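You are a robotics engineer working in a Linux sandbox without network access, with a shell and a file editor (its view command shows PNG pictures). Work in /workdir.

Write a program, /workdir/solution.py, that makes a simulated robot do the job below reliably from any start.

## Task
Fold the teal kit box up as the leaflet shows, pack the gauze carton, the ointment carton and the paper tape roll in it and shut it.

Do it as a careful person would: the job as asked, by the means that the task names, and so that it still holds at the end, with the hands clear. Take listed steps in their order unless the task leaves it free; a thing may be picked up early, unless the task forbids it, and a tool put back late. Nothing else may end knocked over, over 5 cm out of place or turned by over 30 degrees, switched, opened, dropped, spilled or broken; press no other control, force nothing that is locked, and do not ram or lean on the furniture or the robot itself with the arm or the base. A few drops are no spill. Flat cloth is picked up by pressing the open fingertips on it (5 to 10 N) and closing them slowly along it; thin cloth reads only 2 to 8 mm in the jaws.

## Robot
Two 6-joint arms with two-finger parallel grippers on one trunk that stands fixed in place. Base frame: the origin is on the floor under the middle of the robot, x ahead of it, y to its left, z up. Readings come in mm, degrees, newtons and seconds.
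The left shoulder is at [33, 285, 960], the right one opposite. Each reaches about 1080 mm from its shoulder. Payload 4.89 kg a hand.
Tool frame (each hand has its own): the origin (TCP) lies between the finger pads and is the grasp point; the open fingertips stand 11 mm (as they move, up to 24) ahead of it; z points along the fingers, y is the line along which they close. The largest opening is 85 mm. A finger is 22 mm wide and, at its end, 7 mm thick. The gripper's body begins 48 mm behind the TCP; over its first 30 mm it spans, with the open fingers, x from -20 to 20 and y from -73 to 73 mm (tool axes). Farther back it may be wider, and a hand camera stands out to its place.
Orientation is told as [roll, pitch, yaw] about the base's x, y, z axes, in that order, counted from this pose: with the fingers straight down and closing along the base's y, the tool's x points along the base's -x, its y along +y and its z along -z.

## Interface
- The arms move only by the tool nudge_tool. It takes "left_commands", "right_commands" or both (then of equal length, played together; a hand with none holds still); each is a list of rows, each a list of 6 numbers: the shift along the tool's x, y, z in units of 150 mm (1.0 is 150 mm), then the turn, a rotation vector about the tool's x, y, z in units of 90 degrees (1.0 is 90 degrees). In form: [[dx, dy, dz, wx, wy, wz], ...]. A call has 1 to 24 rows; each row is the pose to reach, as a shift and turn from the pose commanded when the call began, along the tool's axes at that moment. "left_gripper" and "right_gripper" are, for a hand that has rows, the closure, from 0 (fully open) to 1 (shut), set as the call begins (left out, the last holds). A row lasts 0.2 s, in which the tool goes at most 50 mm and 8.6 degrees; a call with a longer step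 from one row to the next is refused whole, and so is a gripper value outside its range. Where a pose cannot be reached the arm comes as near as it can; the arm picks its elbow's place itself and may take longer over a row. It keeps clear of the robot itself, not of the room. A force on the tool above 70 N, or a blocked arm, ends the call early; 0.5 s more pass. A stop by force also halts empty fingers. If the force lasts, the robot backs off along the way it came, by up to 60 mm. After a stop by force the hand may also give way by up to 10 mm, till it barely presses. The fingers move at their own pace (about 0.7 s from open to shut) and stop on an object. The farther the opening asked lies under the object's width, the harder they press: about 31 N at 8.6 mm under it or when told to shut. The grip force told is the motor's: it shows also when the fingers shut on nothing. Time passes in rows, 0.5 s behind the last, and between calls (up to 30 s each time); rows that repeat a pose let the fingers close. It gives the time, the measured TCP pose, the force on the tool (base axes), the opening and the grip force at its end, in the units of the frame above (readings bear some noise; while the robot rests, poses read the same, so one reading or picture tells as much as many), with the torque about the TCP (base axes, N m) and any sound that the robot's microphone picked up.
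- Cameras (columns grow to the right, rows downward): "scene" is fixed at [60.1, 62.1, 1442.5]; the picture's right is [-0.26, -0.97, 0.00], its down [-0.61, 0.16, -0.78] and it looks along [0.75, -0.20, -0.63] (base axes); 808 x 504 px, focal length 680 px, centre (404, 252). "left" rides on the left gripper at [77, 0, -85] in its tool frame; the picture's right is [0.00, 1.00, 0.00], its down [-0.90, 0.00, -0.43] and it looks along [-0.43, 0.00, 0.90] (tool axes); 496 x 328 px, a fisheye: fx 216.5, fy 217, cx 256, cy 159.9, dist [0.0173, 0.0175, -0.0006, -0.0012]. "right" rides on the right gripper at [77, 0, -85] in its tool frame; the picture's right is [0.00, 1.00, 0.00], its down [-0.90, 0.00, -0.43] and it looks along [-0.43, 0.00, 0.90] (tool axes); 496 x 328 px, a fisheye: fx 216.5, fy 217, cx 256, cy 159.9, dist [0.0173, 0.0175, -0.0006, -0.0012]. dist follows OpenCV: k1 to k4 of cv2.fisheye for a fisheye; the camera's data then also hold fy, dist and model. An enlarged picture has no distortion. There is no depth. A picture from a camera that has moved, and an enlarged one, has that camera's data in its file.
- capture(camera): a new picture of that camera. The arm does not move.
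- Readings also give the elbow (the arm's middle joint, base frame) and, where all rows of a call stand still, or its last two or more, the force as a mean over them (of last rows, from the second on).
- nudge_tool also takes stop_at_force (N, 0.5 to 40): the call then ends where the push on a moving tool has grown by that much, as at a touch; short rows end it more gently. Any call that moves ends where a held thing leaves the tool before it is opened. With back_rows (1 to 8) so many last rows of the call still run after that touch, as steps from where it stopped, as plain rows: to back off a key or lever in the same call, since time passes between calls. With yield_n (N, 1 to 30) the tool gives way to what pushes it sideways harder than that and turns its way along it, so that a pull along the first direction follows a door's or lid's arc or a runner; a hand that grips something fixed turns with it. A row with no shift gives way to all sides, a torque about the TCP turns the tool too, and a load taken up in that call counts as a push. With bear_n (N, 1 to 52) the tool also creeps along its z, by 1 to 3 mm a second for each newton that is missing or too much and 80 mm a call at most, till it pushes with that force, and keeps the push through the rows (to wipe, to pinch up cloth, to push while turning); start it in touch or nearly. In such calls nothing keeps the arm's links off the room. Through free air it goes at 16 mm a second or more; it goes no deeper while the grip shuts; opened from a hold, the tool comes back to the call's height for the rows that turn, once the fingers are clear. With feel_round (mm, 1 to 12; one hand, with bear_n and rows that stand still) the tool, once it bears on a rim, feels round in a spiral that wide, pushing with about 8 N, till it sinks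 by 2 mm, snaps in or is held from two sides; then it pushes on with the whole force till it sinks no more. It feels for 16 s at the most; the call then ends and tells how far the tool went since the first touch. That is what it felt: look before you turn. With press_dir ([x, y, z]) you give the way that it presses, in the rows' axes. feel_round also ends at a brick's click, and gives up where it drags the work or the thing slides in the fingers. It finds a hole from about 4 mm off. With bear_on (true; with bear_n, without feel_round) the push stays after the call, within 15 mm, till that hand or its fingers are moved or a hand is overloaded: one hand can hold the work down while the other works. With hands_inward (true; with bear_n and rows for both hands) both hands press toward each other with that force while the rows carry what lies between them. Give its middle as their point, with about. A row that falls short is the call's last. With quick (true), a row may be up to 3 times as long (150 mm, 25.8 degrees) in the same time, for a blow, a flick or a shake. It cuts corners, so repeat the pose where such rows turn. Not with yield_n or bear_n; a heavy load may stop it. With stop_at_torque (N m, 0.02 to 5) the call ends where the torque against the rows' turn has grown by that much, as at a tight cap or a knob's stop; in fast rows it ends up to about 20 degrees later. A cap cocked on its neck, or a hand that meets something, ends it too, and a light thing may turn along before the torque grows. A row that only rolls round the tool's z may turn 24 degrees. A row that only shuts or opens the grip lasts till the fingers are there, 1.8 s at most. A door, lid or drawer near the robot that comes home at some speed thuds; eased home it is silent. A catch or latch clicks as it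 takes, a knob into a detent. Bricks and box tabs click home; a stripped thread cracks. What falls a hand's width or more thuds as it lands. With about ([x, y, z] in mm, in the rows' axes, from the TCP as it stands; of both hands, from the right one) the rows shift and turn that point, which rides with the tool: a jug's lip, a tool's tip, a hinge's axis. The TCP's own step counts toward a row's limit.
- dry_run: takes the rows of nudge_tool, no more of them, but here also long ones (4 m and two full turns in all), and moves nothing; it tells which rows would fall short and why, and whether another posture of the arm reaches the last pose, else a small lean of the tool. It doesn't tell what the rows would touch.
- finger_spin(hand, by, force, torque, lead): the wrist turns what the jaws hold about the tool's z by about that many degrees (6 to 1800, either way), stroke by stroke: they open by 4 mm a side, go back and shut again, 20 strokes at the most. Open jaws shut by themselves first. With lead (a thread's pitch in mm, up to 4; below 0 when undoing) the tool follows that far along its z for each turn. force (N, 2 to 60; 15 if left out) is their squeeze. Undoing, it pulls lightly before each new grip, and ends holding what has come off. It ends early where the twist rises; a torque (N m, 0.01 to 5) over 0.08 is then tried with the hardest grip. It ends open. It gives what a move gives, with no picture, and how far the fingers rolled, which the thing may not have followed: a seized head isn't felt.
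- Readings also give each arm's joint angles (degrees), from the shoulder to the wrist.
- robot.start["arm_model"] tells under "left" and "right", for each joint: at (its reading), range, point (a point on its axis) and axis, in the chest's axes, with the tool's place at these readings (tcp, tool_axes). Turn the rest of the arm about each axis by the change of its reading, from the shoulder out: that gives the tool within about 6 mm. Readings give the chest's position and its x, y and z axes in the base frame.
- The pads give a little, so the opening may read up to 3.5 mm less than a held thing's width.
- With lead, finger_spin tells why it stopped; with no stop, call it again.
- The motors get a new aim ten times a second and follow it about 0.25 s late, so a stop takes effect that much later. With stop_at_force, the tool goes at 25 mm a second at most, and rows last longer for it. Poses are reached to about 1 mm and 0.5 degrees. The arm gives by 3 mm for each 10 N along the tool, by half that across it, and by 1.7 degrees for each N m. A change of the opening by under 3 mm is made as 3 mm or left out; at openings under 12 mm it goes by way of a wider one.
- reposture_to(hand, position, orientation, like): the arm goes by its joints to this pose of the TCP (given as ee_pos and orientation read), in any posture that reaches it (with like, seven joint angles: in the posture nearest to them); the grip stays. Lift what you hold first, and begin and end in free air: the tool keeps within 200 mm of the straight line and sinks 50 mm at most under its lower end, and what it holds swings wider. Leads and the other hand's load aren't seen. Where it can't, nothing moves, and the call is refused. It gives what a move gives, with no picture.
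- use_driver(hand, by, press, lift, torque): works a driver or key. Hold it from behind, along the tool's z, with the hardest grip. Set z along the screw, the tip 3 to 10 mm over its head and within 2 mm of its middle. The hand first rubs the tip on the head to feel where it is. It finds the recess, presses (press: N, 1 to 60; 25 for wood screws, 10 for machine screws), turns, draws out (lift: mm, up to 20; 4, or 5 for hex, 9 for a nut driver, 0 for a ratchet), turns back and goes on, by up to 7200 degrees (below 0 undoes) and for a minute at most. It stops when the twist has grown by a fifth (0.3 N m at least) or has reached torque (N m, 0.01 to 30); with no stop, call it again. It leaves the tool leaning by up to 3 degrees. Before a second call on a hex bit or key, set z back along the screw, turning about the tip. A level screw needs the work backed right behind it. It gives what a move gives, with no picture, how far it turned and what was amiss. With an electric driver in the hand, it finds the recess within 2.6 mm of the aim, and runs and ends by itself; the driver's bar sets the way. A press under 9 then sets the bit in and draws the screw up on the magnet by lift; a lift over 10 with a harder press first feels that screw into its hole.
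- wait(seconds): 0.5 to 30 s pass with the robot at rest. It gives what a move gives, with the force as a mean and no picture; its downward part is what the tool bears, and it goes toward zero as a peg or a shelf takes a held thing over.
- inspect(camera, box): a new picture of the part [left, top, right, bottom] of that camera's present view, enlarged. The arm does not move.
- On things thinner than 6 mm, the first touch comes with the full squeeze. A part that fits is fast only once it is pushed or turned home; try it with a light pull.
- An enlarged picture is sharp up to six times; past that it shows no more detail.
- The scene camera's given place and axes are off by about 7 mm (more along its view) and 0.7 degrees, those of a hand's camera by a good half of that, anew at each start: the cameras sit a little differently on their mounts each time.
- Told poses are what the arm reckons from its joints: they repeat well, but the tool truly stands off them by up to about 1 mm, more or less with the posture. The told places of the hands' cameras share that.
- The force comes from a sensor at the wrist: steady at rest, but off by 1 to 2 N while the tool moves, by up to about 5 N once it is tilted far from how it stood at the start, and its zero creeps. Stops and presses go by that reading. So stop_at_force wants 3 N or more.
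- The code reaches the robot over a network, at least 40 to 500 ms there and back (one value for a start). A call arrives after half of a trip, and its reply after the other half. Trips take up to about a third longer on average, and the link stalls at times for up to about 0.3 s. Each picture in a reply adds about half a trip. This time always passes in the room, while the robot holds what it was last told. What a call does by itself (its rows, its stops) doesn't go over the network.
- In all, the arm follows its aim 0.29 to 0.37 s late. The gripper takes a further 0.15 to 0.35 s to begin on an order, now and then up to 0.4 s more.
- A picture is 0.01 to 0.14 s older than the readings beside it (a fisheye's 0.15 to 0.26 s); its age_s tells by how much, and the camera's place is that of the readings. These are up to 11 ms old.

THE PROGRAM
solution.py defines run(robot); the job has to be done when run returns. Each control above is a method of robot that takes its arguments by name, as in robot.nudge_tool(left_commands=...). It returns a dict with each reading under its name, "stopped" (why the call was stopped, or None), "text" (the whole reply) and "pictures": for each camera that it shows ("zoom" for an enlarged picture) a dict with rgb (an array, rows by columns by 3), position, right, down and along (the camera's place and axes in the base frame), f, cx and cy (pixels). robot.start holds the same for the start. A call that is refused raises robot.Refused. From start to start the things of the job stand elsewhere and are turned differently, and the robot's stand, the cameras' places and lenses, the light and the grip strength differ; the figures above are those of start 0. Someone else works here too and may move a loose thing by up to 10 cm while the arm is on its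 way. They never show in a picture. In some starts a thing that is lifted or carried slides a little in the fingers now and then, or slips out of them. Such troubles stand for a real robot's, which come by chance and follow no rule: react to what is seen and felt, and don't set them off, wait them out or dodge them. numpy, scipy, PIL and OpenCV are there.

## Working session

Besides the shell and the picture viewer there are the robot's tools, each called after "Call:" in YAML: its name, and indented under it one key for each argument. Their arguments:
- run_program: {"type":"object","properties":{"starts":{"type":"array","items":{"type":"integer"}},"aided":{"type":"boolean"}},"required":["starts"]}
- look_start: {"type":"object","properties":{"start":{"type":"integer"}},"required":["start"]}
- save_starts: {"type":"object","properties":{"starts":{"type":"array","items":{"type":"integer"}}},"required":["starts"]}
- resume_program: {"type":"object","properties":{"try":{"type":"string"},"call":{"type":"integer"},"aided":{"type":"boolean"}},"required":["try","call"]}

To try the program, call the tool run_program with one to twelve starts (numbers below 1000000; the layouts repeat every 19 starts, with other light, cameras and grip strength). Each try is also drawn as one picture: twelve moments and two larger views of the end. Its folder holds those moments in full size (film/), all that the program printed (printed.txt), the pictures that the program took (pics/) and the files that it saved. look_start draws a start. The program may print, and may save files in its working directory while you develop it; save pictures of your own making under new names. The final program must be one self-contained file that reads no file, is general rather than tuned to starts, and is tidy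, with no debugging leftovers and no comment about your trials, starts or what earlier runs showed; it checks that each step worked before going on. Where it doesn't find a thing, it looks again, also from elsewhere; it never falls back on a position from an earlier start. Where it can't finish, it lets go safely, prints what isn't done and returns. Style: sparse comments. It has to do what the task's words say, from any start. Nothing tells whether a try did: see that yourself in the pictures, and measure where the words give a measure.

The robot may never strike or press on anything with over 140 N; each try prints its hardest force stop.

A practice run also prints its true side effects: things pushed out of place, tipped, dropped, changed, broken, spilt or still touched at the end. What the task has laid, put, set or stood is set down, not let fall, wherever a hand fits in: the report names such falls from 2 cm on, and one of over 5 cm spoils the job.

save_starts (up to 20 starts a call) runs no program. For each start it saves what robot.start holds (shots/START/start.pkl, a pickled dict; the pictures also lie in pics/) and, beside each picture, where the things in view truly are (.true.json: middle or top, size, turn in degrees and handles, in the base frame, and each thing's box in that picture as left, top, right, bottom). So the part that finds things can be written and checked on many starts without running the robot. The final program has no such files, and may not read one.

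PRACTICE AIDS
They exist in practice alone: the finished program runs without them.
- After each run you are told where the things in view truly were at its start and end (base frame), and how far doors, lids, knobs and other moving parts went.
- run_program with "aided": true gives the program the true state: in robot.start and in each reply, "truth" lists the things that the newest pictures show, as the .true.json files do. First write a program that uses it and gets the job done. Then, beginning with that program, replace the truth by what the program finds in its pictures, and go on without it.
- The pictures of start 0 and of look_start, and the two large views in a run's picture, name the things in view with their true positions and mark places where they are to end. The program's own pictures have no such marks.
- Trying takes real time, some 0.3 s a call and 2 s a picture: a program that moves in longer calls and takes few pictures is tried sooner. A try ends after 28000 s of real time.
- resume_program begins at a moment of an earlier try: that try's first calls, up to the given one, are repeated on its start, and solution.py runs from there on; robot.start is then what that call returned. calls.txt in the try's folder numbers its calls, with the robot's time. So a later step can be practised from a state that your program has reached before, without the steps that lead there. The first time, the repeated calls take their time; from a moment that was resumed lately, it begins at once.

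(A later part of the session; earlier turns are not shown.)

Call:
run_program:
  starts: [124,125,126,127,128,129,130,131,132,133,134,135]
  aided: false

```text
start 124: the program ran to its end; ended at 1091 s after 513 calls; force stops 0; side effects: none; picture: runs/084_start124/film.png
truly, at the start (base frame, mm): teal kit box middle [741.0, -39.0, 741.0], turned -121.0 degrees; gauze carton middle [941.0, -324.0, 751.0], turned -172.0 degrees; teal kit box inside top [743.0, -40.0, 743.0], turned -121.0 degrees; ointment carton middle [1051.0, -279.0, 750.0], turned -91.0 degrees; paper tape roll middle [619.0, 198.0, 749.0], turned -60.0 degrees; teal kit box right back ear middle [765.0, -188.0, 741.0], turned to 0.0 degrees (shut 90.0, open 0.0); teal kit box right side middle [681.0, -138.0, 741.0], turned to 0.0 degrees (shut 90.0, open 0.0); teal kit box right lid wing middle [853.0, -230.0, 741.0], turned to 0.0 degrees (shut 90.0, open 0.0); teal kit box left front ear middle [716.0, 112.0, 741.0], turned to -0.0 degrees (shut 90.0, open 0.0); teal kit box inner wall middle [611.0, 41.0, 741.0], turned to 0.0 degrees (shut 90.0, open 0.0); teal kit box wall top middle [634.0, 27.0, 741.0], turned to -0.0 degrees (shut 90.0, open 0.0); teal kit box right front ear middle [596.0, -85.0, 741.0], turned to -0.0 degrees (shut 90.0, open 0.0); teal kit box front wall middle [658.0, 12.0, 741.0], turned to -0.0 degrees (shut 90.0, open 0.0); teal kit box back wall middle [825.0, -90.0, 741.0], turned to -0.0 degrees (shut 90.0, open 0.0); teal kit box left side middle [802.0, 60.0, 741.0], turned to 0.0 degrees (shut 90.0, open 0.0); teal kit box lid middle [905.0, -138.0, 741.0], turned to 0.0 degrees (shut 90.0, open 0.0)
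truly, at the end (base frame, mm): teal kit box middle [674.0, -11.0, 741.0], turned -139.0 degrees; gauze carton middle [682.0, 22.0, 754.0], turned -48.0 degrees; teal kit box inside top [675.0, -12.0, 743.0], turned -139.0 degrees; ointment carton middle [710.0, -44.0, 753.0], turned -139.0 degrees; paper tape roll middle [644.0, -23.0, 752.0], turned 161.0 degrees
truly, parts that move: teal kit box right back ear turns from 90 (shut) to 0 (open) degrees: 0 at the start, -34.3 to 155.6 on the way, 89.4 at the end; teal kit box right side turns from 90 (shut) to 0 (open) degrees: 0 at the start, 0 to 148.1 on the way, 89.6 at the end; teal kit box right lid wing turns from 90 (shut) to 0 (open) degrees: 0 at the start, 0 to 160 on the way, 95.5 at the end; teal kit box left front ear turns from 90 (shut) to 0 (open) degrees: -0 at the start, -36.8 to 151.5 on the way, 89.6 at the end; teal kit box inner wall turns from 90 (shut) to 0 (open) degrees: 0 at the start, -0.1 to 108.9 on the way, 95.4 at the end; teal kit box wall top turns from 90 (shut) to 0 (open) degrees: -0 at the start, -0 to 98.4 on the way, 83.7 at the end; teal kit box right front ear turns from 90 (shut) to 0 (open) degrees: -0 at the start, -34.4 to 151.7 on the way, 89.6 at the end; teal kit box front wall turns from 90 (shut) to 0 (open) degrees: -0 at the start, -0 to 90.6 on the way, 89.4 at the end
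The box is folded, packed and shut.

start 125: the program ran to its end; ended at 1151 s after 518 calls; force stops 0; side effects: none; picture: runs/084_start125/film.png
truly, at the start (base frame, mm): teal kit box middle [676.0, -82.0, 741.0], turned -139.0 degrees; gauze carton middle [1066.0, -436.0, 751.0], turned 68.0 degrees; teal kit box inside top [678.0, -84.0, 743.0], turned -139.0 degrees; ointment carton middle [950.0, -343.0, 750.0], turned -176.0 degrees; paper tape roll middle [559.0, 224.0, 749.0], turned 135.0 degrees; teal kit box right back ear middle [653.0, -232.0, 741.0], turned to 0.0 degrees (shut 90.0, open 0.0); teal kit box right side middle [589.0, -158.0, 741.0], turned to 0.0 degrees (shut 90.0, open 0.0); teal kit box inner wall middle [576.0, 33.0, 741.0], turned to 0.0 degrees (shut 90.0, open 0.0); teal kit box wall top middle [594.0, 13.0, 741.0], turned to -0.0 degrees (shut 90.0, open 0.0); teal kit box front wall middle [612.0, -8.0, 741.0], turned to -0.0 degrees (shut 90.0, open 0.0); teal kit box right lid wing middle [724.0, -298.0, 741.0], turned to 0.0 degrees (shut 90.0, open 0.0); teal kit box right front ear middle [524.0, -82.0, 741.0], turned to -0.0 degrees (shut 90.0, open 0.0); teal kit box left front ear middle [698.0, 69.0, 741.0], turned to -0.0 degrees (shut 90.0, open 0.0); teal kit box back wall middle [741.0, -157.0, 741.0], turned to -0.0 degrees (shut 90.0, open 0.0); teal kit box left side middle [764.0, -7.0, 741.0], turned to 0.0 degrees (shut 90.0, open 0.0); teal kit box lid middle [802.0, -227.0, 741.0], turned to 0.0 degrees (shut 90.0, open 0.0)
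truly, at the end (base frame, mm): teal kit box middle [576.0, -51.0, 741.0], turned -141.0 degrees; gauze carton middle [590.0, -22.0, 754.0], turned -140.0 degrees; teal kit box inside top [577.0, -53.0, 743.0], turned -141.0 degrees; ointment carton middle [614.0, -86.0, 753.0], turned 39.0 degrees; paper tape roll middle [547.0, -65.0, 752.0], turned -6.0 degrees
truly, parts that move: teal kit box right back ear turns from 90 (shut) to 0 (open) degrees: 0 at the start, -41.9 to 154.2 on the way, 90.3 at the end; teal kit box right side turns from 90 (shut) to 0 (open) degrees: 0 at the start, 0 to 149.9 on the way, 90.1 at the end; teal kit box inner wall turns from 90 (shut) to 0 (open) degrees: 0 at the start, 0 to 109 on the way, 95.5 at the end; teal kit box wall top turns from 90 (shut) to 0 (open) degrees: -0 at the start, -0 to 98.5 on the way, 83.6 at the end; teal kit box front wall turns from 90 (shut) to 0 (open) degrees: -0 at the start, -0 to 90.6 on the way, 89.4 at the end; teal kit box right lid wing turns from 90 (shut) to 0 (open) degrees: 0 at the start, 0 to 160.1 on the way, 95.6 at the end; teal kit box right front ear turns from 90 (shut) to 0 (open) degrees: -0 at the start, -41.9 to 153 on the way, 89.6 at the end; teal kit box left front ear turns from 90 (shut) to 0 (open) degrees: -0 at the start, -26.6 to 153.6 on the way, 89.6 at the end
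The gauze carton has to be taken anew: stopped in row 6 (right hand): the held thing left the tool.
The box is folded, packed and shut.

start 126: the program ran to its end; ended at 1119 s after 517 calls; force stops 0; side effects: none; picture: runs/084_start126/film.png
truly, at the start (base frame, mm): teal kit box middle [641.0, 252.0, 741.0], turned -114.0 degrees; gauze carton middle [1068.0, 381.0, 751.0], turned -3.0 degrees; teal kit box inside top [643.0, 252.0, 743.0], turned -114.0 degrees; ointment carton middle [1007.0, 240.0, 750.0], turned -10.0 degrees; paper tape roll middle [393.0, 419.0, 749.0], turned -30.0 degrees; leaflet middle [690.0, 539.0, 873.0], turned 0.0 degrees; teal kit box right side middle [594.0, 147.0, 741.0], turned to 0.0 degrees (shut 90.0, open 0.0); teal kit box right back ear middle [683.0, 107.0, 741.0], turned to 0.0 degrees (shut 90.0, open 0.0); teal kit box left front ear middle [597.0, 398.0, 741.0], turned to -0.0 degrees (shut 90.0, open 0.0); teal kit box right front ear middle [503.0, 187.0, 741.0], turned to -0.0 degrees (shut 90.0, open 0.0); teal kit box inner wall middle [502.0, 314.0, 741.0], turned to -0.0 degrees (shut 90.0, open 0.0); teal kit box wall top middle [526.0, 303.0, 741.0], turned to -0.0 degrees (shut 90.0, open 0.0); teal kit box front wall middle [551.0, 292.0, 741.0], turned to -0.0 degrees (shut 90.0, open 0.0); teal kit box right lid wing middle [776.0, 77.0, 741.0], turned to 0.0 degrees (shut 90.0, open 0.0); teal kit box left side middle [688.0, 358.0, 741.0], turned to 0.0 degrees (shut 90.0, open 0.0); teal kit box back wall middle [731.0, 212.0, 741.0], turned to -0.0 degrees (shut 90.0, open 0.0)
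truly, at the end (base frame, mm): teal kit box middle [598.0, 142.0, 741.0], turned -90.0 degrees; gauze carton middle [1069.0, 458.0, 751.0], turned -6.0 degrees; teal kit box inside top [600.0, 142.0, 743.0], turned -90.0 degrees; ointment carton middle [1007.0, 240.0, 750.0], turned -10.0 degrees; paper tape roll middle [393.0, 419.0, 749.0], turned -30.0 degrees; teal kit box wall top middle [527.0, 142.0, 790.0], turned to 85.2 degrees (shut 90.0, open 0.0)
truly, parts that move: teal kit box right side turns from 90 (shut) to 0 (open) degrees: 0 at the start, 0 to 150.9 on the way, 90.5 at the end; teal kit box right back ear turns from 90 (shut) to 0 (open) degrees: 0 at the start, -45.6 to 155 on the way, 91.9 at the end; teal kit box left front ear turns from 90 (shut) to 0 (open) degrees: -0 at the start, -24.6 to 152.4 on the way, 89.6 at the end; teal kit box right front ear turns from 90 (shut) to 0 (open) degrees: -0 at the start, -45.6 to 158.3 on the way, 89.6 at the end; teal kit box inner wall turns from 90 (shut) to 0 (open) degrees: -0 at the start, -0 to 108.8 on the way, 93.9 at the end; teal kit box wall top turns from 90 (shut) to 0 (open) degrees: -0 at the start, -0 to 98.6 on the way, 85.2 at the end; teal kit box front wall turns from 90 (shut) to 0 (open) degrees: -0 at the start, -0 to 90.7 on the way, 89.4 at the end; teal kit box right lid wing turns from 90 (shut) to 0 (open) degrees: 0 at the start, 0 to 161 on the way, 96.7 at the end
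The gauze carton has to be taken anew: the fingers met something on their way down.
A step has to be done again: the gauze carton is out of reach.
A step has to be done again: the gauze carton is out of reach.
A step has to be done again: the gauze carton is out of reach.
A step has to be done again: the gauze carton is out of reach.
A step has to be done again: the gauze carton is out of reach.
A step has to be done again: the gauze carton is out of reach.
Stopped: the gauze carton is out of reach. Not done: packing the gauze carton, packing the ointment carton, packing the paper tape roll, shutting the box.

start 127: the program ran to its end; ended at 1133 s after 546 calls; force stops 0; side effects: none; picture: runs/084_start127/film.png
truly, at the start (base frame, mm): teal kit box middle [720.0, -156.0, 741.0], turned -162.0 degrees; gauze carton middle [932.0, -473.0, 751.0], turned 27.0 degrees; teal kit box inside top [720.0, -157.0, 743.0], turned -162.0 degrees; ointment carton middle [1054.0, -425.0, 750.0], turned -90.0 degrees; paper tape roll middle [671.0, 199.0, 749.0], turned -14.0 degrees; teal kit box right back ear middle [641.0, -285.0, 741.0], turned to 0.0 degrees (shut 90.0, open 0.0); teal kit box inner wall middle [672.0, -11.0, 741.0], turned to -0.0 degrees (shut 90.0, open 0.0); teal kit box right lid wing middle [680.0, -373.0, 741.0], turned to 0.0 degrees (shut 90.0, open 0.0); teal kit box right side middle [610.0, -192.0, 741.0], turned to 0.0 degrees (shut 90.0, open 0.0); teal kit box wall top middle [680.0, -36.0, 741.0], turned to -0.0 degrees (shut 90.0, open 0.0); teal kit box front wall middle [689.0, -62.0, 741.0], turned to -0.0 degrees (shut 90.0, open 0.0); teal kit box right front ear middle [579.0, -97.0, 741.0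], turned to -0.0 degrees (shut 90.0, open 0.0); teal kit box back wall middle [750.0, -249.0, 741.0], turned to -0.0 degrees (shut 90.0, open 0.0); teal kit box lid middle [779.0, -337.0, 741.0], turned to -0.0 degrees (shut 90.0, open 0.0); teal kit box left front ear middle [798.0, -25.0, 741.0], turned to -0.0 degrees (shut 90.0, open 0.0); teal kit box lid flap middle [807.0, -421.0, 741.0], turned to 0.0 degrees (shut 90.0, open 0.0)
truly, at the end (base frame, mm): teal kit box middle [573.0, -52.0, 741.0], turned -139.0 degrees; teal kit box inside top [574.0, -53.0, 743.0], turned -139.0 degrees
truly, parts that move: teal kit box right back ear turns from 90 (shut) to 0 (open) degrees: 0 at the start, -44.9 to 153.1 on the way, 89.8 at the end; teal kit box inner wall turns from 90 (shut) to 0 (open) degrees: -0 at the start, -0 to 108.8 on the way, 94.3 at the end; teal kit box right lid wing turns from 90 (shut) to 0 (open) degrees: 0 at the start, 0 to 160.7 on the way, 96 at the end; teal kit box right side turns from 90 (shut) to 0 (open) degrees: 0 at the start, 0 to 150.7 on the way, 90.2 at the end; teal kit box wall top turns from 90 (shut) to 0 (open) degrees: -0 at the start, -0 to 98.3 on the way, 84.8 at the end; teal kit box front wall turns from 90 (shut) to 0 (open) degrees: -0 at the start, -0 to 90.6 on the way, 89.4 at the end; teal kit box right front ear turns from 90 (shut) to 0 (open) degrees: -0 at the start, -44.9 to 154.7 on the way, 89.6 at the end; teal kit box back wall turns from 90 (shut) to 0 (open) degrees: -0 at the start, -0 to 90.6 on the way, 87.5 at the end
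The box is folded, packed and shut.

start 128: the program ran to its end; ended at 1208 s after 572 calls; force stops 0; side effects: none; picture: runs/084_start128/film.png
truly, at the start (base frame, mm): teal kit box middle [616.0, 319.0, 741.0], turned -107.0 degrees; gauze carton middle [959.0, 199.0, 751.0], turned -76.0 degrees; teal kit box inside top [618.0, 319.0, 743.0], turned -107.0 degrees; ointment carton middle [1077.0, 202.0, 750.0], turned -30.0 degrees; paper tape roll middle [368.0, 319.0, 749.0], turned -57.0 degrees; teal kit box inner wall middle [470.0, 365.0, 741.0], turned to 0.0 degrees (shut 90.0, open 0.0); teal kit box wall top middle [496.0, 357.0, 741.0], turned to -0.0 degrees (shut 90.0, open 0.0); teal kit box front wall middle [522.0, 348.0, 741.0], turned to -0.0 degrees (shut 90.0, open 0.0); teal kit box left front ear middle [555.0, 459.0, 741.0], turned to -0.0 degrees (shut 90.0, open 0.0); teal kit box right front ear middle [486.0, 239.0, 741.0], turned to -0.0 degrees (shut 90.0, open 0.0); teal kit box left side middle [650.0, 430.0, 741.0], turned to 0.0 degrees (shut 90.0, open 0.0); teal kit box right side middle [582.0, 209.0, 741.0], turned to 0.0 degrees (shut 90.0, open 0.0); teal kit box right back ear middle [675.0, 180.0, 741.0], turned to 0.0 degrees (shut 90.0, open 0.0); teal kit box back wall middle [710.0, 290.0, 741.0], turned to -0.0 degrees (shut 90.0, open 0.0); teal kit box right lid wing middle [770.0, 161.0, 741.0], turned to 0.0 degrees (shut 90.0, open 0.0); teal kit box left back ear middle [744.0, 400.0, 741.0], turned to 0.0 degrees (shut 90.0, open 0.0)
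truly, at the end (base frame, mm): teal kit box middle [565.0, 268.0, 741.0], turned -95.0 degrees; gauze carton middle [550.0, 300.0, 754.0], turned -5.0 degrees; teal kit box inside top [567.0, 268.0, 743.0], turned -95.0 degrees; ointment carton middle [614.0, 256.0, 753.0], turned -95.0 degrees; paper tape roll middle [553.0, 236.0, 752.0], turned 152.0 degrees; teal kit box wall top middle [494.0, 274.0, 790.0], turned to 85.6 degrees (shut 90.0, open 0.0); teal kit box front wall middle [491.0, 275.0, 766.0], turned to 89.4 degrees (shut 90.0, open 0.0); teal kit box inner wall middle [498.0, 274.0, 766.0], turned to 93.5 degrees (shut 90.0, open 0.0); teal kit box lid flap middle [503.0, 274.0, 767.0], turned to 86.0 degrees (shut 90.0, open 0.0); teal kit box left lid wing middle [577.0, 352.0, 770.0], turned to 96.4 degrees (shut 90.0, open 0.0); teal kit box lid middle [572.0, 267.0, 788.0], turned to 93.7 degrees (shut 90.0, open 0.0); teal kit box left side middle [573.0, 359.0, 766.0], turned to 90.3 degrees (shut 90.0, open 0.0)
truly, parts that move: teal kit box inner wall turns from 90 (shut) to 0 (open) degrees: 0 at the start, 0 to 109.1 on the way, 93.5 at the end; teal kit box wall top turns from 90 (shut) to 0 (open) degrees: -0 at the start, -0 to 98.5 on the way, 85.6 at the end; teal kit box front wall turns from 90 (shut) to 0 (open) degrees: -0 at the start, -0 to 90.7 on the way, 89.4 at the end; teal kit box left front ear turns from 90 (shut) to 0 (open) degrees: -0 at the start, -43.5 to 155.2 on the way, 89.6 at the end; teal kit box right front ear turns from 90 (shut) to 0 (open) degrees: -0 at the start, -47.5 to 160.2 on the way, 89.6 at the end; teal kit box left side turns from 90 (shut) to 0 (open) degrees: 0 at the start, 0 to 150.3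 on the way, 90.3 at the end; teal kit box right side turns from 90 (shut) to 0 (open) degrees: 0 at the start, 0 to 151.4 on the way, 90.6 at the end; teal kit box right back ear turns from 90 (shut) to 0 (open) degrees: 0 at the start, -47.5 to 154.4 on the way, 90.1 at the end
The gauze carton has to be taken anew: the fingers are empty.
The box is folded, packed and shut.

start 129: the program ran to its end; ended at 1157 s after 533 calls; force stops 0; side effects: none; picture: runs/084_start129/film.png
truly, at the start (base frame, mm): teal kit box middle [741.0, -34.0, 741.0], turned -150.0 degrees; gauze carton middle [1009.0, -351.0, 751.0], turned -138.0 degrees; teal kit box inside top [742.0, -36.0, 743.0], turned -150.0 degrees; ointment carton middle [1107.0, -253.0, 750.0], turned -55.0 degrees; paper tape roll middle [556.0, 148.0, 749.0], turned 48.0 degrees; teal kit box inner wall middle [664.0, 98.0, 741.0], turned to -0.0 degrees (shut 90.0, open 0.0); teal kit box left front ear middle [790.0, 111.0, 741.0], turned to -0.0 degrees (shut 90.0, open 0.0); teal kit box wall top middle [678.0, 74.0, 741.0], turned to -0.0 degrees (shut 90.0, open 0.0); teal kit box front wall middle [691.0, 51.0, 741.0], turned to -0.0 degrees (shut 90.0, open 0.0); teal kit box left side middle [841.0, 24.0, 741.0], turned to 0.0 degrees (shut 90.0, open 0.0); teal kit box right back ear middle [691.0, -177.0, 741.0], turned to 0.0 degrees (shut 90.0, open 0.0); teal kit box right front ear middle [591.0, -6.0, 741.0], turned to -0.0 degrees (shut 90.0, open 0.0); teal kit box right lid wing middle [748.0, -255.0, 741.0], turned to 0.0 degrees (shut 90.0, open 0.0); leaflet middle [1019.0, 89.0, 873.0], turned -48.0 degrees; teal kit box right side middle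 [641.0, -92.0, 741.0], turned to 0.0 degrees (shut 90.0, open 0.0); teal kit box left back ear middle [890.0, -60.0, 741.0], turned to 0.0 degrees (shut 90.0, open 0.0)
truly, at the end (base frame, mm): teal kit box middle [607.0, 59.0, 741.0], turned -143.0 degrees; gauze carton middle [620.0, 89.0, 754.0], turned 129.0 degrees; teal kit box inside top [608.0, 58.0, 743.0], turned -143.0 degrees; ointment carton middle [647.0, 29.0, 753.0], turned 37.0 degrees; paper tape roll middle [576.0, 48.0, 752.0], turned 84.0 degrees
truly, parts that move: teal kit box inner wall turns from 90 (shut) to 0 (open) degrees: -0 at the start, -0 to 108.7 on the way, 94.8 at the end; teal kit box left front ear turns from 90 (shut) to 0 (open) degrees: -0 at the start, -27.9 to 155.1 on the way, 89.6 at the end; teal kit box wall top turns from 90 (shut) to 0 (open) degrees: -0 at the start, -0 to 98.6 on the way, 84.3 at the end; teal kit box front wall turns from 90 (shut) to 0 (open) degrees: -0 at the start, -0 to 90.7 on the way, 89.4 at the end; teal kit box left side turns from 90 (shut) to 0 (open) degrees: 0 at the start, 0 to 146.5 on the way, 89.7 at the end; teal kit box right back ear turns from 90 (shut) to 0 (open) degrees: 0 at the start, -51.9 to 154.9 on the way, 89.6 at the end; teal kit box right front ear turns from 90 (shut) to 0 (open) degrees: -0 at the start, -51.9 to 156.3 on the way, 89.6 at the end; teal kit box right lid wing turns from 90 (shut) to 0 (open) degrees: 0 at the start, -0.2 to 160.4 on the way, 95.8 at the end
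The box is folded, packed and shut.

start 130: the program ran to its end; ended at 1294 s after 571 calls; force stops 0; side effects: none; picture: runs/084_start130/film.png
truly, at the start (base frame, mm): teal kit box middle [644.0, -225.0, 741.0], turned -161.0 degrees; gauze carton middle [892.0, -552.0, 751.0], turned 22.0 degrees; teal kit box inside top [645.0, -227.0, 743.0], turned -161.0 degrees; ointment carton middle [983.0, -436.0, 750.0], turned 161.0 degrees; paper tape roll middle [522.0, 52.0, 749.0], turned 157.0 degrees; teal kit box right back ear middle [566.0, -355.0, 741.0], turned to 0.0 degrees (shut 90.0, open 0.0); teal kit box right lid wing middle [607.0, -443.0, 741.0], turned to 0.0 degrees (shut 90.0, open 0.0); teal kit box right side middle [535.0, -263.0, 741.0], turned to 0.0 degrees (shut 90.0, open 0.0); teal kit box back wall middle [676.0, -318.0, 741.0], turned to -0.0 degrees (shut 90.0, open 0.0); teal kit box lid middle [706.0, -406.0, 741.0], turned to -0.0 degrees (shut 90.0, open 0.0); teal kit box inner wall middle [595.0, -81.0, 741.0], turned to -0.0 degrees (shut 90.0, open 0.0); teal kit box wall top middle [603.0, -106.0, 741.0], turned to -0.0 degrees (shut 90.0, open 0.0); teal kit box front wall middle [612.0, -132.0, 741.0], turned to -0.0 degrees (shut 90.0, open 0.0); teal kit box lid flap middle [735.0, -490.0, 741.0], turned to 0.0 degrees (shut 90.0, open 0.0); teal kit box right front ear middle [502.0, -168.0, 741.0], turned to -0.0 degrees (shut 90.0, open 0.0); teal kit box left front ear middle [721.0, -93.0, 741.0], turned to -0.0 degrees (shut 90.0, open 0.0)
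truly, at the end (base frame, mm): teal kit box middle [621.0, -247.0, 741.0], turned -139.0 degrees; gauze carton middle [629.0, -213.0, 754.0], turned 131.0 degrees; teal kit box inside top [623.0, -248.0, 743.0], turned -139.0 degrees; ointment carton middle [658.0, -274.0, 753.0], turned -140.0 degrees; paper tape roll middle [591.0, -261.0, 752.0], turned -12.0 degrees; teal kit box right lid wing middle [559.0, -305.0, 772.0], turned to 95.7 degrees (shut 90.0, open 0.0); teal kit box right side middle [552.0, -306.0, 766.0], turned to 90.7 degrees (shut 90.0, open 0.0)
truly, parts that move: teal kit box right back ear turns from 90 (shut) to 0 (open) degrees: 0 at the start, -48.6 to 156.1 on the way, 90.8 at the end; teal kit box right lid wing turns from 90 (shut) to 0 (open) degrees: 0 at the start, 0 to 160.2 on the way, 95.7 at the end; teal kit box right side turns from 90 (shut) to 0 (open) degrees: 0 at the start, 0 to 151.7 on the way, 90.7 at the end; teal kit box back wall turns from 90 (shut) to 0 (open) degrees: -0 at the start, -0 to 90.6 on the way, 87.4 at the end; teal kit box lid turns from 90 (shut) to 0 (open) degrees: -0 at the start, -2.6 to 92.2 on the way, 92.2 at the end; teal kit box inner wall turns from 90 (shut) to 0 (open) degrees: -0 at the start, -0 to 109.2 on the way, 96.2 at the end; teal kit box wall top turns from 90 (shut) to 0 (open) degrees: -0 at the start, -0 to 97.8 on the way, 82.9 at the end; teal kit box front wall turns from 90 (shut) to 0 (open) degrees: -0 at the start, -0 to 90.7 on the way, 89.4 at the end
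The box is folded, packed and shut.

start 131: the program ran to its end; ended at 1373 s after 596 calls; force stops 0; side effects: none; picture: runs/084_start131/film.png
truly, at the start (base frame, mm): teal kit box middle [722.0, -195.0, 741.0], turned -123.0 degrees; gauze carton middle [1120.0, -386.0, 751.0], turned -177.0 degrees; teal kit box inside top [723.0, -196.0, 743.0], turned -123.0 degrees; ointment carton middle [955.0, -519.0, 750.0], turned 169.0 degrees; paper tape roll middle [620.0, 247.0, 749.0], turned 79.0 degrees; teal kit box right side middle [658.0, -291.0, 741.0], turned to 0.0 degrees (shut 90.0, open 0.0); teal kit box right back ear middle [740.0, -345.0, 741.0], turned to 0.0 degrees (shut 90.0, open 0.0); teal kit box right front ear middle [575.0, -236.0, 741.0], turned to -0.0 degrees (shut 90.0, open 0.0); teal kit box right lid wing middle [826.0, -390.0, 741.0], turned to 0.0 degrees (shut 90.0, open 0.0); teal kit box left front ear middle [702.0, -43.0, 741.0], turned to -0.0 degrees (shut 90.0, open 0.0); leaflet middle [929.0, 42.0, 873.0], turned -48.0 degrees; teal kit box back wall middle [804.0, -249.0, 741.0], turned to -0.0 degrees (shut 90.0, open 0.0); teal kit box front wall middle [640.0, -141.0, 741.0], turned to -0.0 degrees (shut 90.0, open 0.0); teal kit box wall top middle [617.0, -126.0, 741.0], turned to -0.0 degrees (shut 90.0, open 0.0); teal kit box lid middle [882.0, -300.0, 741.0], turned to -0.0 degrees (shut 90.0, open 0.0); teal kit box inner wall middle [594.0, -111.0, 741.0], turned to 0.0 degrees (shut 90.0, open 0.0)
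truly, at the end (base frame, mm): teal kit box middle [557.0, -38.0, 741.0], turned -141.0 degrees; gauze carton middle [568.0, -4.0, 754.0], turned 130.0 degrees; teal kit box inside top [558.0, -39.0, 743.0], turned -141.0 degrees; paper tape roll middle [525.0, -53.0, 752.0], turned -32.0 degrees
truly, parts that move: teal kit box right side turns from 90 (shut) to 0 (open) degrees: 0 at the start, 0 to 150.8 on the way, 90.3 at the end; teal kit box right back ear turns from 90 (shut) to 0 (open) degrees: 0 at the start, -45.4 to 155.3 on the way, 90.6 at the end; teal kit box right front ear turns from 90 (shut) to 0 (open) degrees: -0 at the start, -45.4 to 153.5 on the way, 89.6 at the end; teal kit box right lid wing turns from 90 (shut) to 0 (open) degrees: 0 at the start, 0 to 160.6 on the way, 95.9 at the end; teal kit box left front ear turns from 90 (shut) to 0 (open) degrees: -0 at the start, -42.8 to 155.2 on the way, 89.6 at the end; teal kit box back wall turns from 90 (shut) to 0 (open) degrees: -0 at the start, -0 to 90.6 on the way, 87.6 at the end; teal kit box front wall turns from 90 (shut) to 0 (open) degrees: -0 at the start, -0 to 90.6 on the way, 89.4 at the end; teal kit box wall top turns from 90 (shut) to 0 (open) degrees: -0 at the start, -0 to 98.6 on the way, 84.9 at the end
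The box is folded, packed and shut.

start 132: the program ran to its end; ended at 1233 s after 580 calls; force stops 0; side effects: none; picture: runs/084_start132/film.png
truly, at the start (base frame, mm): teal kit box middle [711.0, 257.0, 741.0], turned 118.0 degrees; gauze carton middle [941.0, 173.0, 751.0], turned 136.0 degrees; teal kit box inside top [710.0, 256.0, 743.0], turned 118.0 degrees; ointment carton middle [986.0, 287.0, 750.0], turned -116.0 degrees; paper tape roll middle [323.0, 236.0, 749.0], turned 96.0 degrees; teal kit box left lid wing middle [588.0, 74.0, 741.0], turned to 0.0 degrees (shut 90.0, open 0.0); leaflet middle [665.0, 534.0, 873.0], turned -3.0 degrees; teal kit box left back ear middle [678.0, 109.0, 741.0], turned to 0.0 degrees (shut 90.0, open 0.0); teal kit box right back ear middle [571.0, 314.0, 741.0], turned to 0.0 degrees (shut 90.0, open 0.0); teal kit box right lid wing middle [490.0, 260.0, 741.0], turned to 0.0 degrees (shut 90.0, open 0.0); teal kit box left side middle [765.0, 155.0, 741.0], turned to 0.0 degrees (shut 90.0, open 0.0); teal kit box right side middle [658.0, 360.0, 741.0], turned to 0.0 degrees (shut 90.0, open 0.0); teal kit box lid middle [542.0, 168.0, 741.0], turned to -0.0 degrees (shut 90.0, open 0.0); teal kit box lid flap middle [463.0, 127.0, 741.0], turned to 0.0 degrees (shut 90.0, open 0.0); teal kit box back wall middle [624.0, 212.0, 741.0], turned to -0.0 degrees (shut 90.0, open 0.0); teal kit box right front ear middle [746.0, 406.0, 741.0], turned to -0.0 degrees (shut 90.0, open 0.0)
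truly, at the end (base frame, mm): teal kit box middle [557.0, 220.0, 741.0], turned -94.0 degrees; gauze carton middle [540.0, 252.0, 754.0], turned 176.0 degrees; teal kit box inside top [559.0, 220.0, 743.0], turned -94.0 degrees; ointment carton middle [606.0, 210.0, 753.0], turned 86.0 degrees; paper tape roll middle [546.0, 187.0, 752.0], turned -159.0 degrees; teal kit box wall top middle [487.0, 225.0, 790.0], turned to 82.8 degrees (shut 90.0, open 0.0); teal kit box lid flap middle [494.0, 225.0, 770.0], turned to 88.5 degrees (shut 90.0, open 0.0); teal kit box front wall middle [483.0, 226.0, 766.0], turned to 89.4 degrees (shut 90.0, open 0.0); teal kit box inner wall middle [490.0, 225.0, 767.0], turned to 96.3 degrees (shut 90.0, open 0.0); teal kit box lid middle [564.0, 220.0, 790.0], turned to 91.3 degrees (shut 90.0, open 0.0); teal kit box left lid wing middle [567.0, 304.0, 772.0], turned to 96.7 degrees (shut 90.0, open 0.0); teal kit box left side middle [564.0, 311.0, 766.0], turned to 90.3 degrees (shut 90.0, open 0.0); teal kit box right front ear middle [482.0, 163.0, 766.0], turned to 89.6 degrees (shut 90.0, open 0.0)
truly, parts that move: teal kit box left lid wing turns from 90 (shut) to 0 (open) degrees: 0 at the start, 0 to 162 on the way, 96.7 at the end; teal kit box left back ear turns from 90 (shut) to 0 (open) degrees: 0 at the start, -45.8 to 154.4 on the way, 91.4 at the end; teal kit box right back ear turns from 90 (shut) to 0 (open) degrees: 0 at the start, -26.4 to 153.8 on the way, 89.5 at the end; teal kit box right lid wing turns from 90 (shut) to 0 (open) degrees: 0 at the start, -0.2 to 160.3 on the way, 95.7 at the end; teal kit box left side turns from 90 (shut) to 0 (open) degrees: 0 at the start, 0 to 150.9 on the way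, 90.3 at the end; teal kit box right side turns from 90 (shut) to 0 (open) degrees: 0 at the start, 0 to 145.6 on the way, 89.1 at the end; teal kit box lid turns from 90 (shut) to 0 (open) degrees: -0 at the start, -2.6 to 91.3 on the way, 91.3 at the end; teal kit box lid flap turns from 90 (shut) to 0 (open) degrees: 0 at the start, 0 to 106.6 on the way, 88.5 at the end
The box is folded, packed and shut.

start 133: the program ran to its end; ended at 1209 s after 490 calls; force stops 0; side effects: none; picture: runs/084_start133/film.png
truly, at the start (base frame, mm): teal kit box middle [728.0, -20.0, 741.0], turned -131.0 degrees; gauze carton middle [924.0, -357.0, 751.0], turned -38.0 degrees; teal kit box inside top [730.0, -21.0, 743.0], turned -131.0 degrees; ointment carton middle [1105.0, -297.0, 750.0], turned 153.0 degrees; paper tape roll middle [734.0, 243.0, 749.0], turned -72.0 degrees; teal kit box inner wall middle [613.0, 79.0, 741.0], turned to 0.0 degrees (shut 90.0, open 0.0); teal kit box wall top middle [633.0, 62.0, 741.0], turned to -0.0 degrees (shut 90.0, open 0.0); teal kit box front wall middle [654.0, 44.0, 741.0], turned to -0.0 degrees (shut 90.0, open 0.0); teal kit box left front ear middle [728.0, 132.0, 741.0], turned to -0.0 degrees (shut 90.0, open 0.0); teal kit box right back ear middle [727.0, -172.0, 741.0], turned to 0.0 degrees (shut 90.0, open 0.0); teal kit box right side middle [653.0, -108.0, 741.0], turned to 0.0 degrees (shut 90.0, open 0.0); teal kit box right front ear middle [577.0, -43.0, 741.0], turned to -0.0 degrees (shut 90.0, open 0.0); teal kit box right lid wing middle [807.0, -227.0, 741.0], turned to 0.0 degrees (shut 90.0, open 0.0); teal kit box left side middle [804.0, 67.0, 741.0], turned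 to 0.0 degrees (shut 90.0, open 0.0); teal kit box back wall middle [803.0, -84.0, 741.0], turned to -0.0 degrees (shut 90.0, open 0.0); teal kit box lid middle [873.0, -145.0, 741.0], turned to 0.0 degrees (shut 90.0, open 0.0)
truly, at the end (base frame, mm): teal kit box middle [659.0, 1.0, 741.0], turned -140.0 degrees; gauze carton middle [670.0, 34.0, 754.0], turned -50.0 degrees; teal kit box inside top [660.0, 0.0, 743.0], turned -140.0 degrees; ointment carton middle [698.0, -30.0, 753.0], turned -140.0 degrees; paper tape roll middle [628.0, -13.0, 752.0], turned -32.0 degrees
truly, parts that move: teal kit box inner wall turns from 90 (shut) to 0 (open) degrees: 0 at the start, -0.1 to 109.2 on the way, 94.9 at the end; teal kit box wall top turns from 90 (shut) to 0 (open) degrees: -0 at the start, -0 to 98.6 on the way, 84.2 at the end; teal kit box front wall turns from 90 (shut) to 0 (open) degrees: -0 at the start, -0 to 90.7 on the way, 89.4 at the end; teal kit box left front ear turns from 90 (shut) to 0 (open) degrees: -0 at the start, -41.9 to 153.6 on the way, 89.6 at the end; teal kit box right back ear turns from 90 (shut) to 0 (open) degrees: 0 at the start, -40.1 to 155.9 on the way, 90.1 at the end; teal kit box right side turns from 90 (shut) to 0 (open) degrees: 0 at the start, 0 to 149.5 on the way, 90.3 at the end; teal kit box right front ear turns from 90 (shut) to 0 (open) degrees: -0 at the start, -40.2 to 157.7 on the way, 89.6 at the end; teal kit box right lid wing turns from 90 (shut) to 0 (open) degrees: 0 at the start, 0 to 160.4 on the way, 95.9 at the end
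The box is folded, packed and shut.

start 134: the program ran to its end; ended at 1517 s after 599 calls; force stops 0; side effects: none; picture: runs/084_start134/film.png
truly, at the start (base frame, mm): teal kit box middle [726.0, -142.0, 741.0], turned 52.0 degrees; gauze carton middle [911.0, -460.0, 751.0], turned 143.0 degrees; teal kit box inside top [725.0, -141.0, 743.0], turned 52.0 degrees; ointment carton middle [1048.0, -430.0, 750.0], turned -166.0 degrees; paper tape roll middle [417.0, 70.0, 749.0], turned 71.0 degrees; teal kit box lid flap middle [507.0, 32.0, 741.0], turned to 0.0 degrees (shut 90.0, open 0.0); teal kit box lid middle [576.0, -23.0, 741.0], turned to 0.0 degrees (shut 90.0, open 0.0); teal kit box right lid wing middle [639.0, 61.0, 741.0], turned to 0.0 degrees (shut 90.0, open 0.0); teal kit box back wall middle [649.0, -81.0, 741.0], turned to -0.0 degrees (shut 90.0, open 0.0); teal kit box left lid wing middle [509.0, -104.0, 741.0], turned to 0.0 degrees (shut 90.0, open 0.0); teal kit box right back ear middle [721.0, 9.0, 741.0], turned to 0.0 degrees (shut 90.0, open 0.0); teal kit box left back ear middle [578.0, -172.0, 741.0], turned to 0.0 degrees (shut 90.0, open 0.0); teal kit box right side middle [798.0, -51.0, 741.0], turned to 0.0 degrees (shut 90.0, open 0.0); teal kit box left side middle [655.0, -232.0, 741.0], turned to 0.0 degrees (shut 90.0, open 0.0); teal kit box left front ear middle [733.0, -294.0, 741.0], turned to -0.0 degrees (shut 90.0, open 0.0); leaflet middle [952.0, 31.0, 873.0], turned -45.0 degrees
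truly, at the end (base frame, mm): teal kit box middle [607.0, -85.0, 741.0], turned -139.0 degrees; gauze carton middle [617.0, -51.0, 754.0], turned -49.0 degrees; teal kit box inside top [608.0, -86.0, 743.0], turned -139.0 degrees; ointment carton middle [646.0, -116.0, 753.0], turned -139.0 degrees; paper tape roll middle [577.0, -99.0, 752.0], turned -67.0 degrees
truly, parts that move: teal kit box lid flap turns from 90 (shut) to 0 (open) degrees: 0 at the start, 0 to 108.7 on the way, 88 at the end; teal kit box lid turns from 90 (shut) to 0 (open) degrees: 0 at the start, -2.6 to 91.5 on the way, 91.5 at the end; teal kit box right lid wing turns from 90 (shut) to 0 (open) degrees: 0 at the start, 0 to 159.6 on the way, 95.4 at the end; teal kit box back wall turns from 90 (shut) to 0 (open) degrees: -0 at the start, -0.4 to 90.6 on the way, 87.3 at the end; teal kit box left lid wing turns from 90 (shut) to 0 (open) degrees: 0 at the start, 0 to 158.2 on the way, 94.5 at the end; teal kit box right back ear turns from 90 (shut) to 0 (open) degrees: 0 at the start, -27.9 to 155.8 on the way, 89.4 at the end; teal kit box left back ear turns from 90 (shut) to 0 (open) degrees: 0 at the start, -41.3 to 152.9 on the way, 89.5 at the end; teal kit box right side turns from 90 (shut) to 0 (open) degrees: 0 at the start, 0 to 146.6 on the way, 89.5 at the end
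A step has to be done again: stopped in row 11 (left hand): the arm was blocked (forearm on something outside).
The box is folded, packed and shut.

start 135: the program ran to its end; ended at 1143 s after 538 calls; force stops 0; side effects: none; picture: runs/084_start135/film.png
truly, at the start (base frame, mm): teal kit box middle [619.0, 316.0, 741.0], turned -83.0 degrees; gauze carton middle [994.0, 304.0, 751.0], turned 133.0 degrees; teal kit box inside top [621.0, 316.0, 743.0], turned -83.0 degrees; ointment carton middle [920.0, 549.0, 750.0], turned -51.0 degrees; paper tape roll middle [391.0, 340.0, 749.0], turned 145.0 degrees; teal kit box right front ear middle [534.0, 189.0, 741.0], turned to -0.0 degrees (shut 90.0, open 0.0); leaflet middle [640.0, 646.0, 873.0], turned 1.0 degrees; teal kit box left front ear middle [505.0, 418.0, 741.0], turned to -0.0 degrees (shut 90.0, open 0.0); teal kit box left side middle [604.0, 431.0, 741.0], turned to 0.0 degrees (shut 90.0, open 0.0); teal kit box right side middle [633.0, 201.0, 741.0], turned to 0.0 degrees (shut 90.0, open 0.0); teal kit box inner wall middle [468.0, 297.0, 741.0], turned to 0.0 degrees (shut 90.0, open 0.0); teal kit box wall top middle [494.0, 300.0, 741.0], turned to -0.0 degrees (shut 90.0, open 0.0); teal kit box front wall middle [521.0, 303.0, 741.0], turned to -0.0 degrees (shut 90.0, open 0.0); teal kit box left back ear middle [701.0, 443.0, 741.0], turned to 0.0 degrees (shut 90.0, open 0.0); teal kit box right back ear middle [730.0, 214.0, 741.0], turned to 0.0 degrees (shut 90.0, open 0.0)
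truly, at the end (base frame, mm): teal kit box middle [537.0, 319.0, 741.0], turned -95.0 degrees; teal kit box inside top [539.0, 318.0, 743.0], turned -95.0 degrees; teal kit box wall top middle [466.0, 324.0, 790.0], turned to 84.6 degrees (shut 90.0, open 0.0); teal kit box lid flap middle [474.0, 324.0, 773.0], turned to 88.1 degrees (shut 90.0, open 0.0); teal kit box lid middle [544.0, 318.0, 791.0], turned to 91.4 degrees (shut 90.0, open 0.0); teal kit box front wall middle [463.0, 325.0, 766.0], turned to 89.4 degrees (shut 90.0, open 0.0); teal kit box inner wall middle [470.0, 324.0, 767.0], turned to 94.5 degrees (shut 90.0, open 0.0); teal kit box left side middle [545.0, 410.0, 766.0], turned to 89.6 degrees (shut 90.0, open 0.0); teal kit box right front ear middle [461.0, 263.0, 765.0], turned to 89.6 degrees (shut 90.0, open 0.0); teal kit box right lid wing middle [534.0, 233.0, 773.0], turned to 95.5 degrees (shut 90.0, open 0.0)
truly, parts that move: teal kit box right front ear turns from 90 (shut) to 0 (open) degrees: -0 at the start, -45.3 to 157.2 on the way, 89.6 at the end; teal kit box left front ear turns from 90 (shut) to 0 (open) degrees: -0 at the start, -26.6 to 153.6 on the way, 89.6 at the end; teal kit box left side turns from 90 (shut) to 0 (open) degrees: 0 at the start, 0 to 145.6 on the way, 89.6 at the end; teal kit box right side turns from 90 (shut) to 0 (open) degrees: 0 at the start, 0 to 150.8 on the way, 90.5 at the end; teal kit box inner wall turns from 90 (shut) to 0 (open) degrees: 0 at the start, 0 to 108.8 on the way, 94.5 at the end; teal kit box wall top turns from 90 (shut) to 0 (open) degrees: -0 at the start, -0 to 98.6 on the way, 84.6 at the end; teal kit box front wall turns from 90 (shut) to 0 (open) degrees: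 -0 at the start, -0 to 90.7 on the way, 89.4 at the end; teal kit box left back ear turns from 90 (shut) to 0 (open) degrees: 0 at the start, -26.6 to 157.2 on the way, 90.6 at the end
The box is folded, packed and shut.
```

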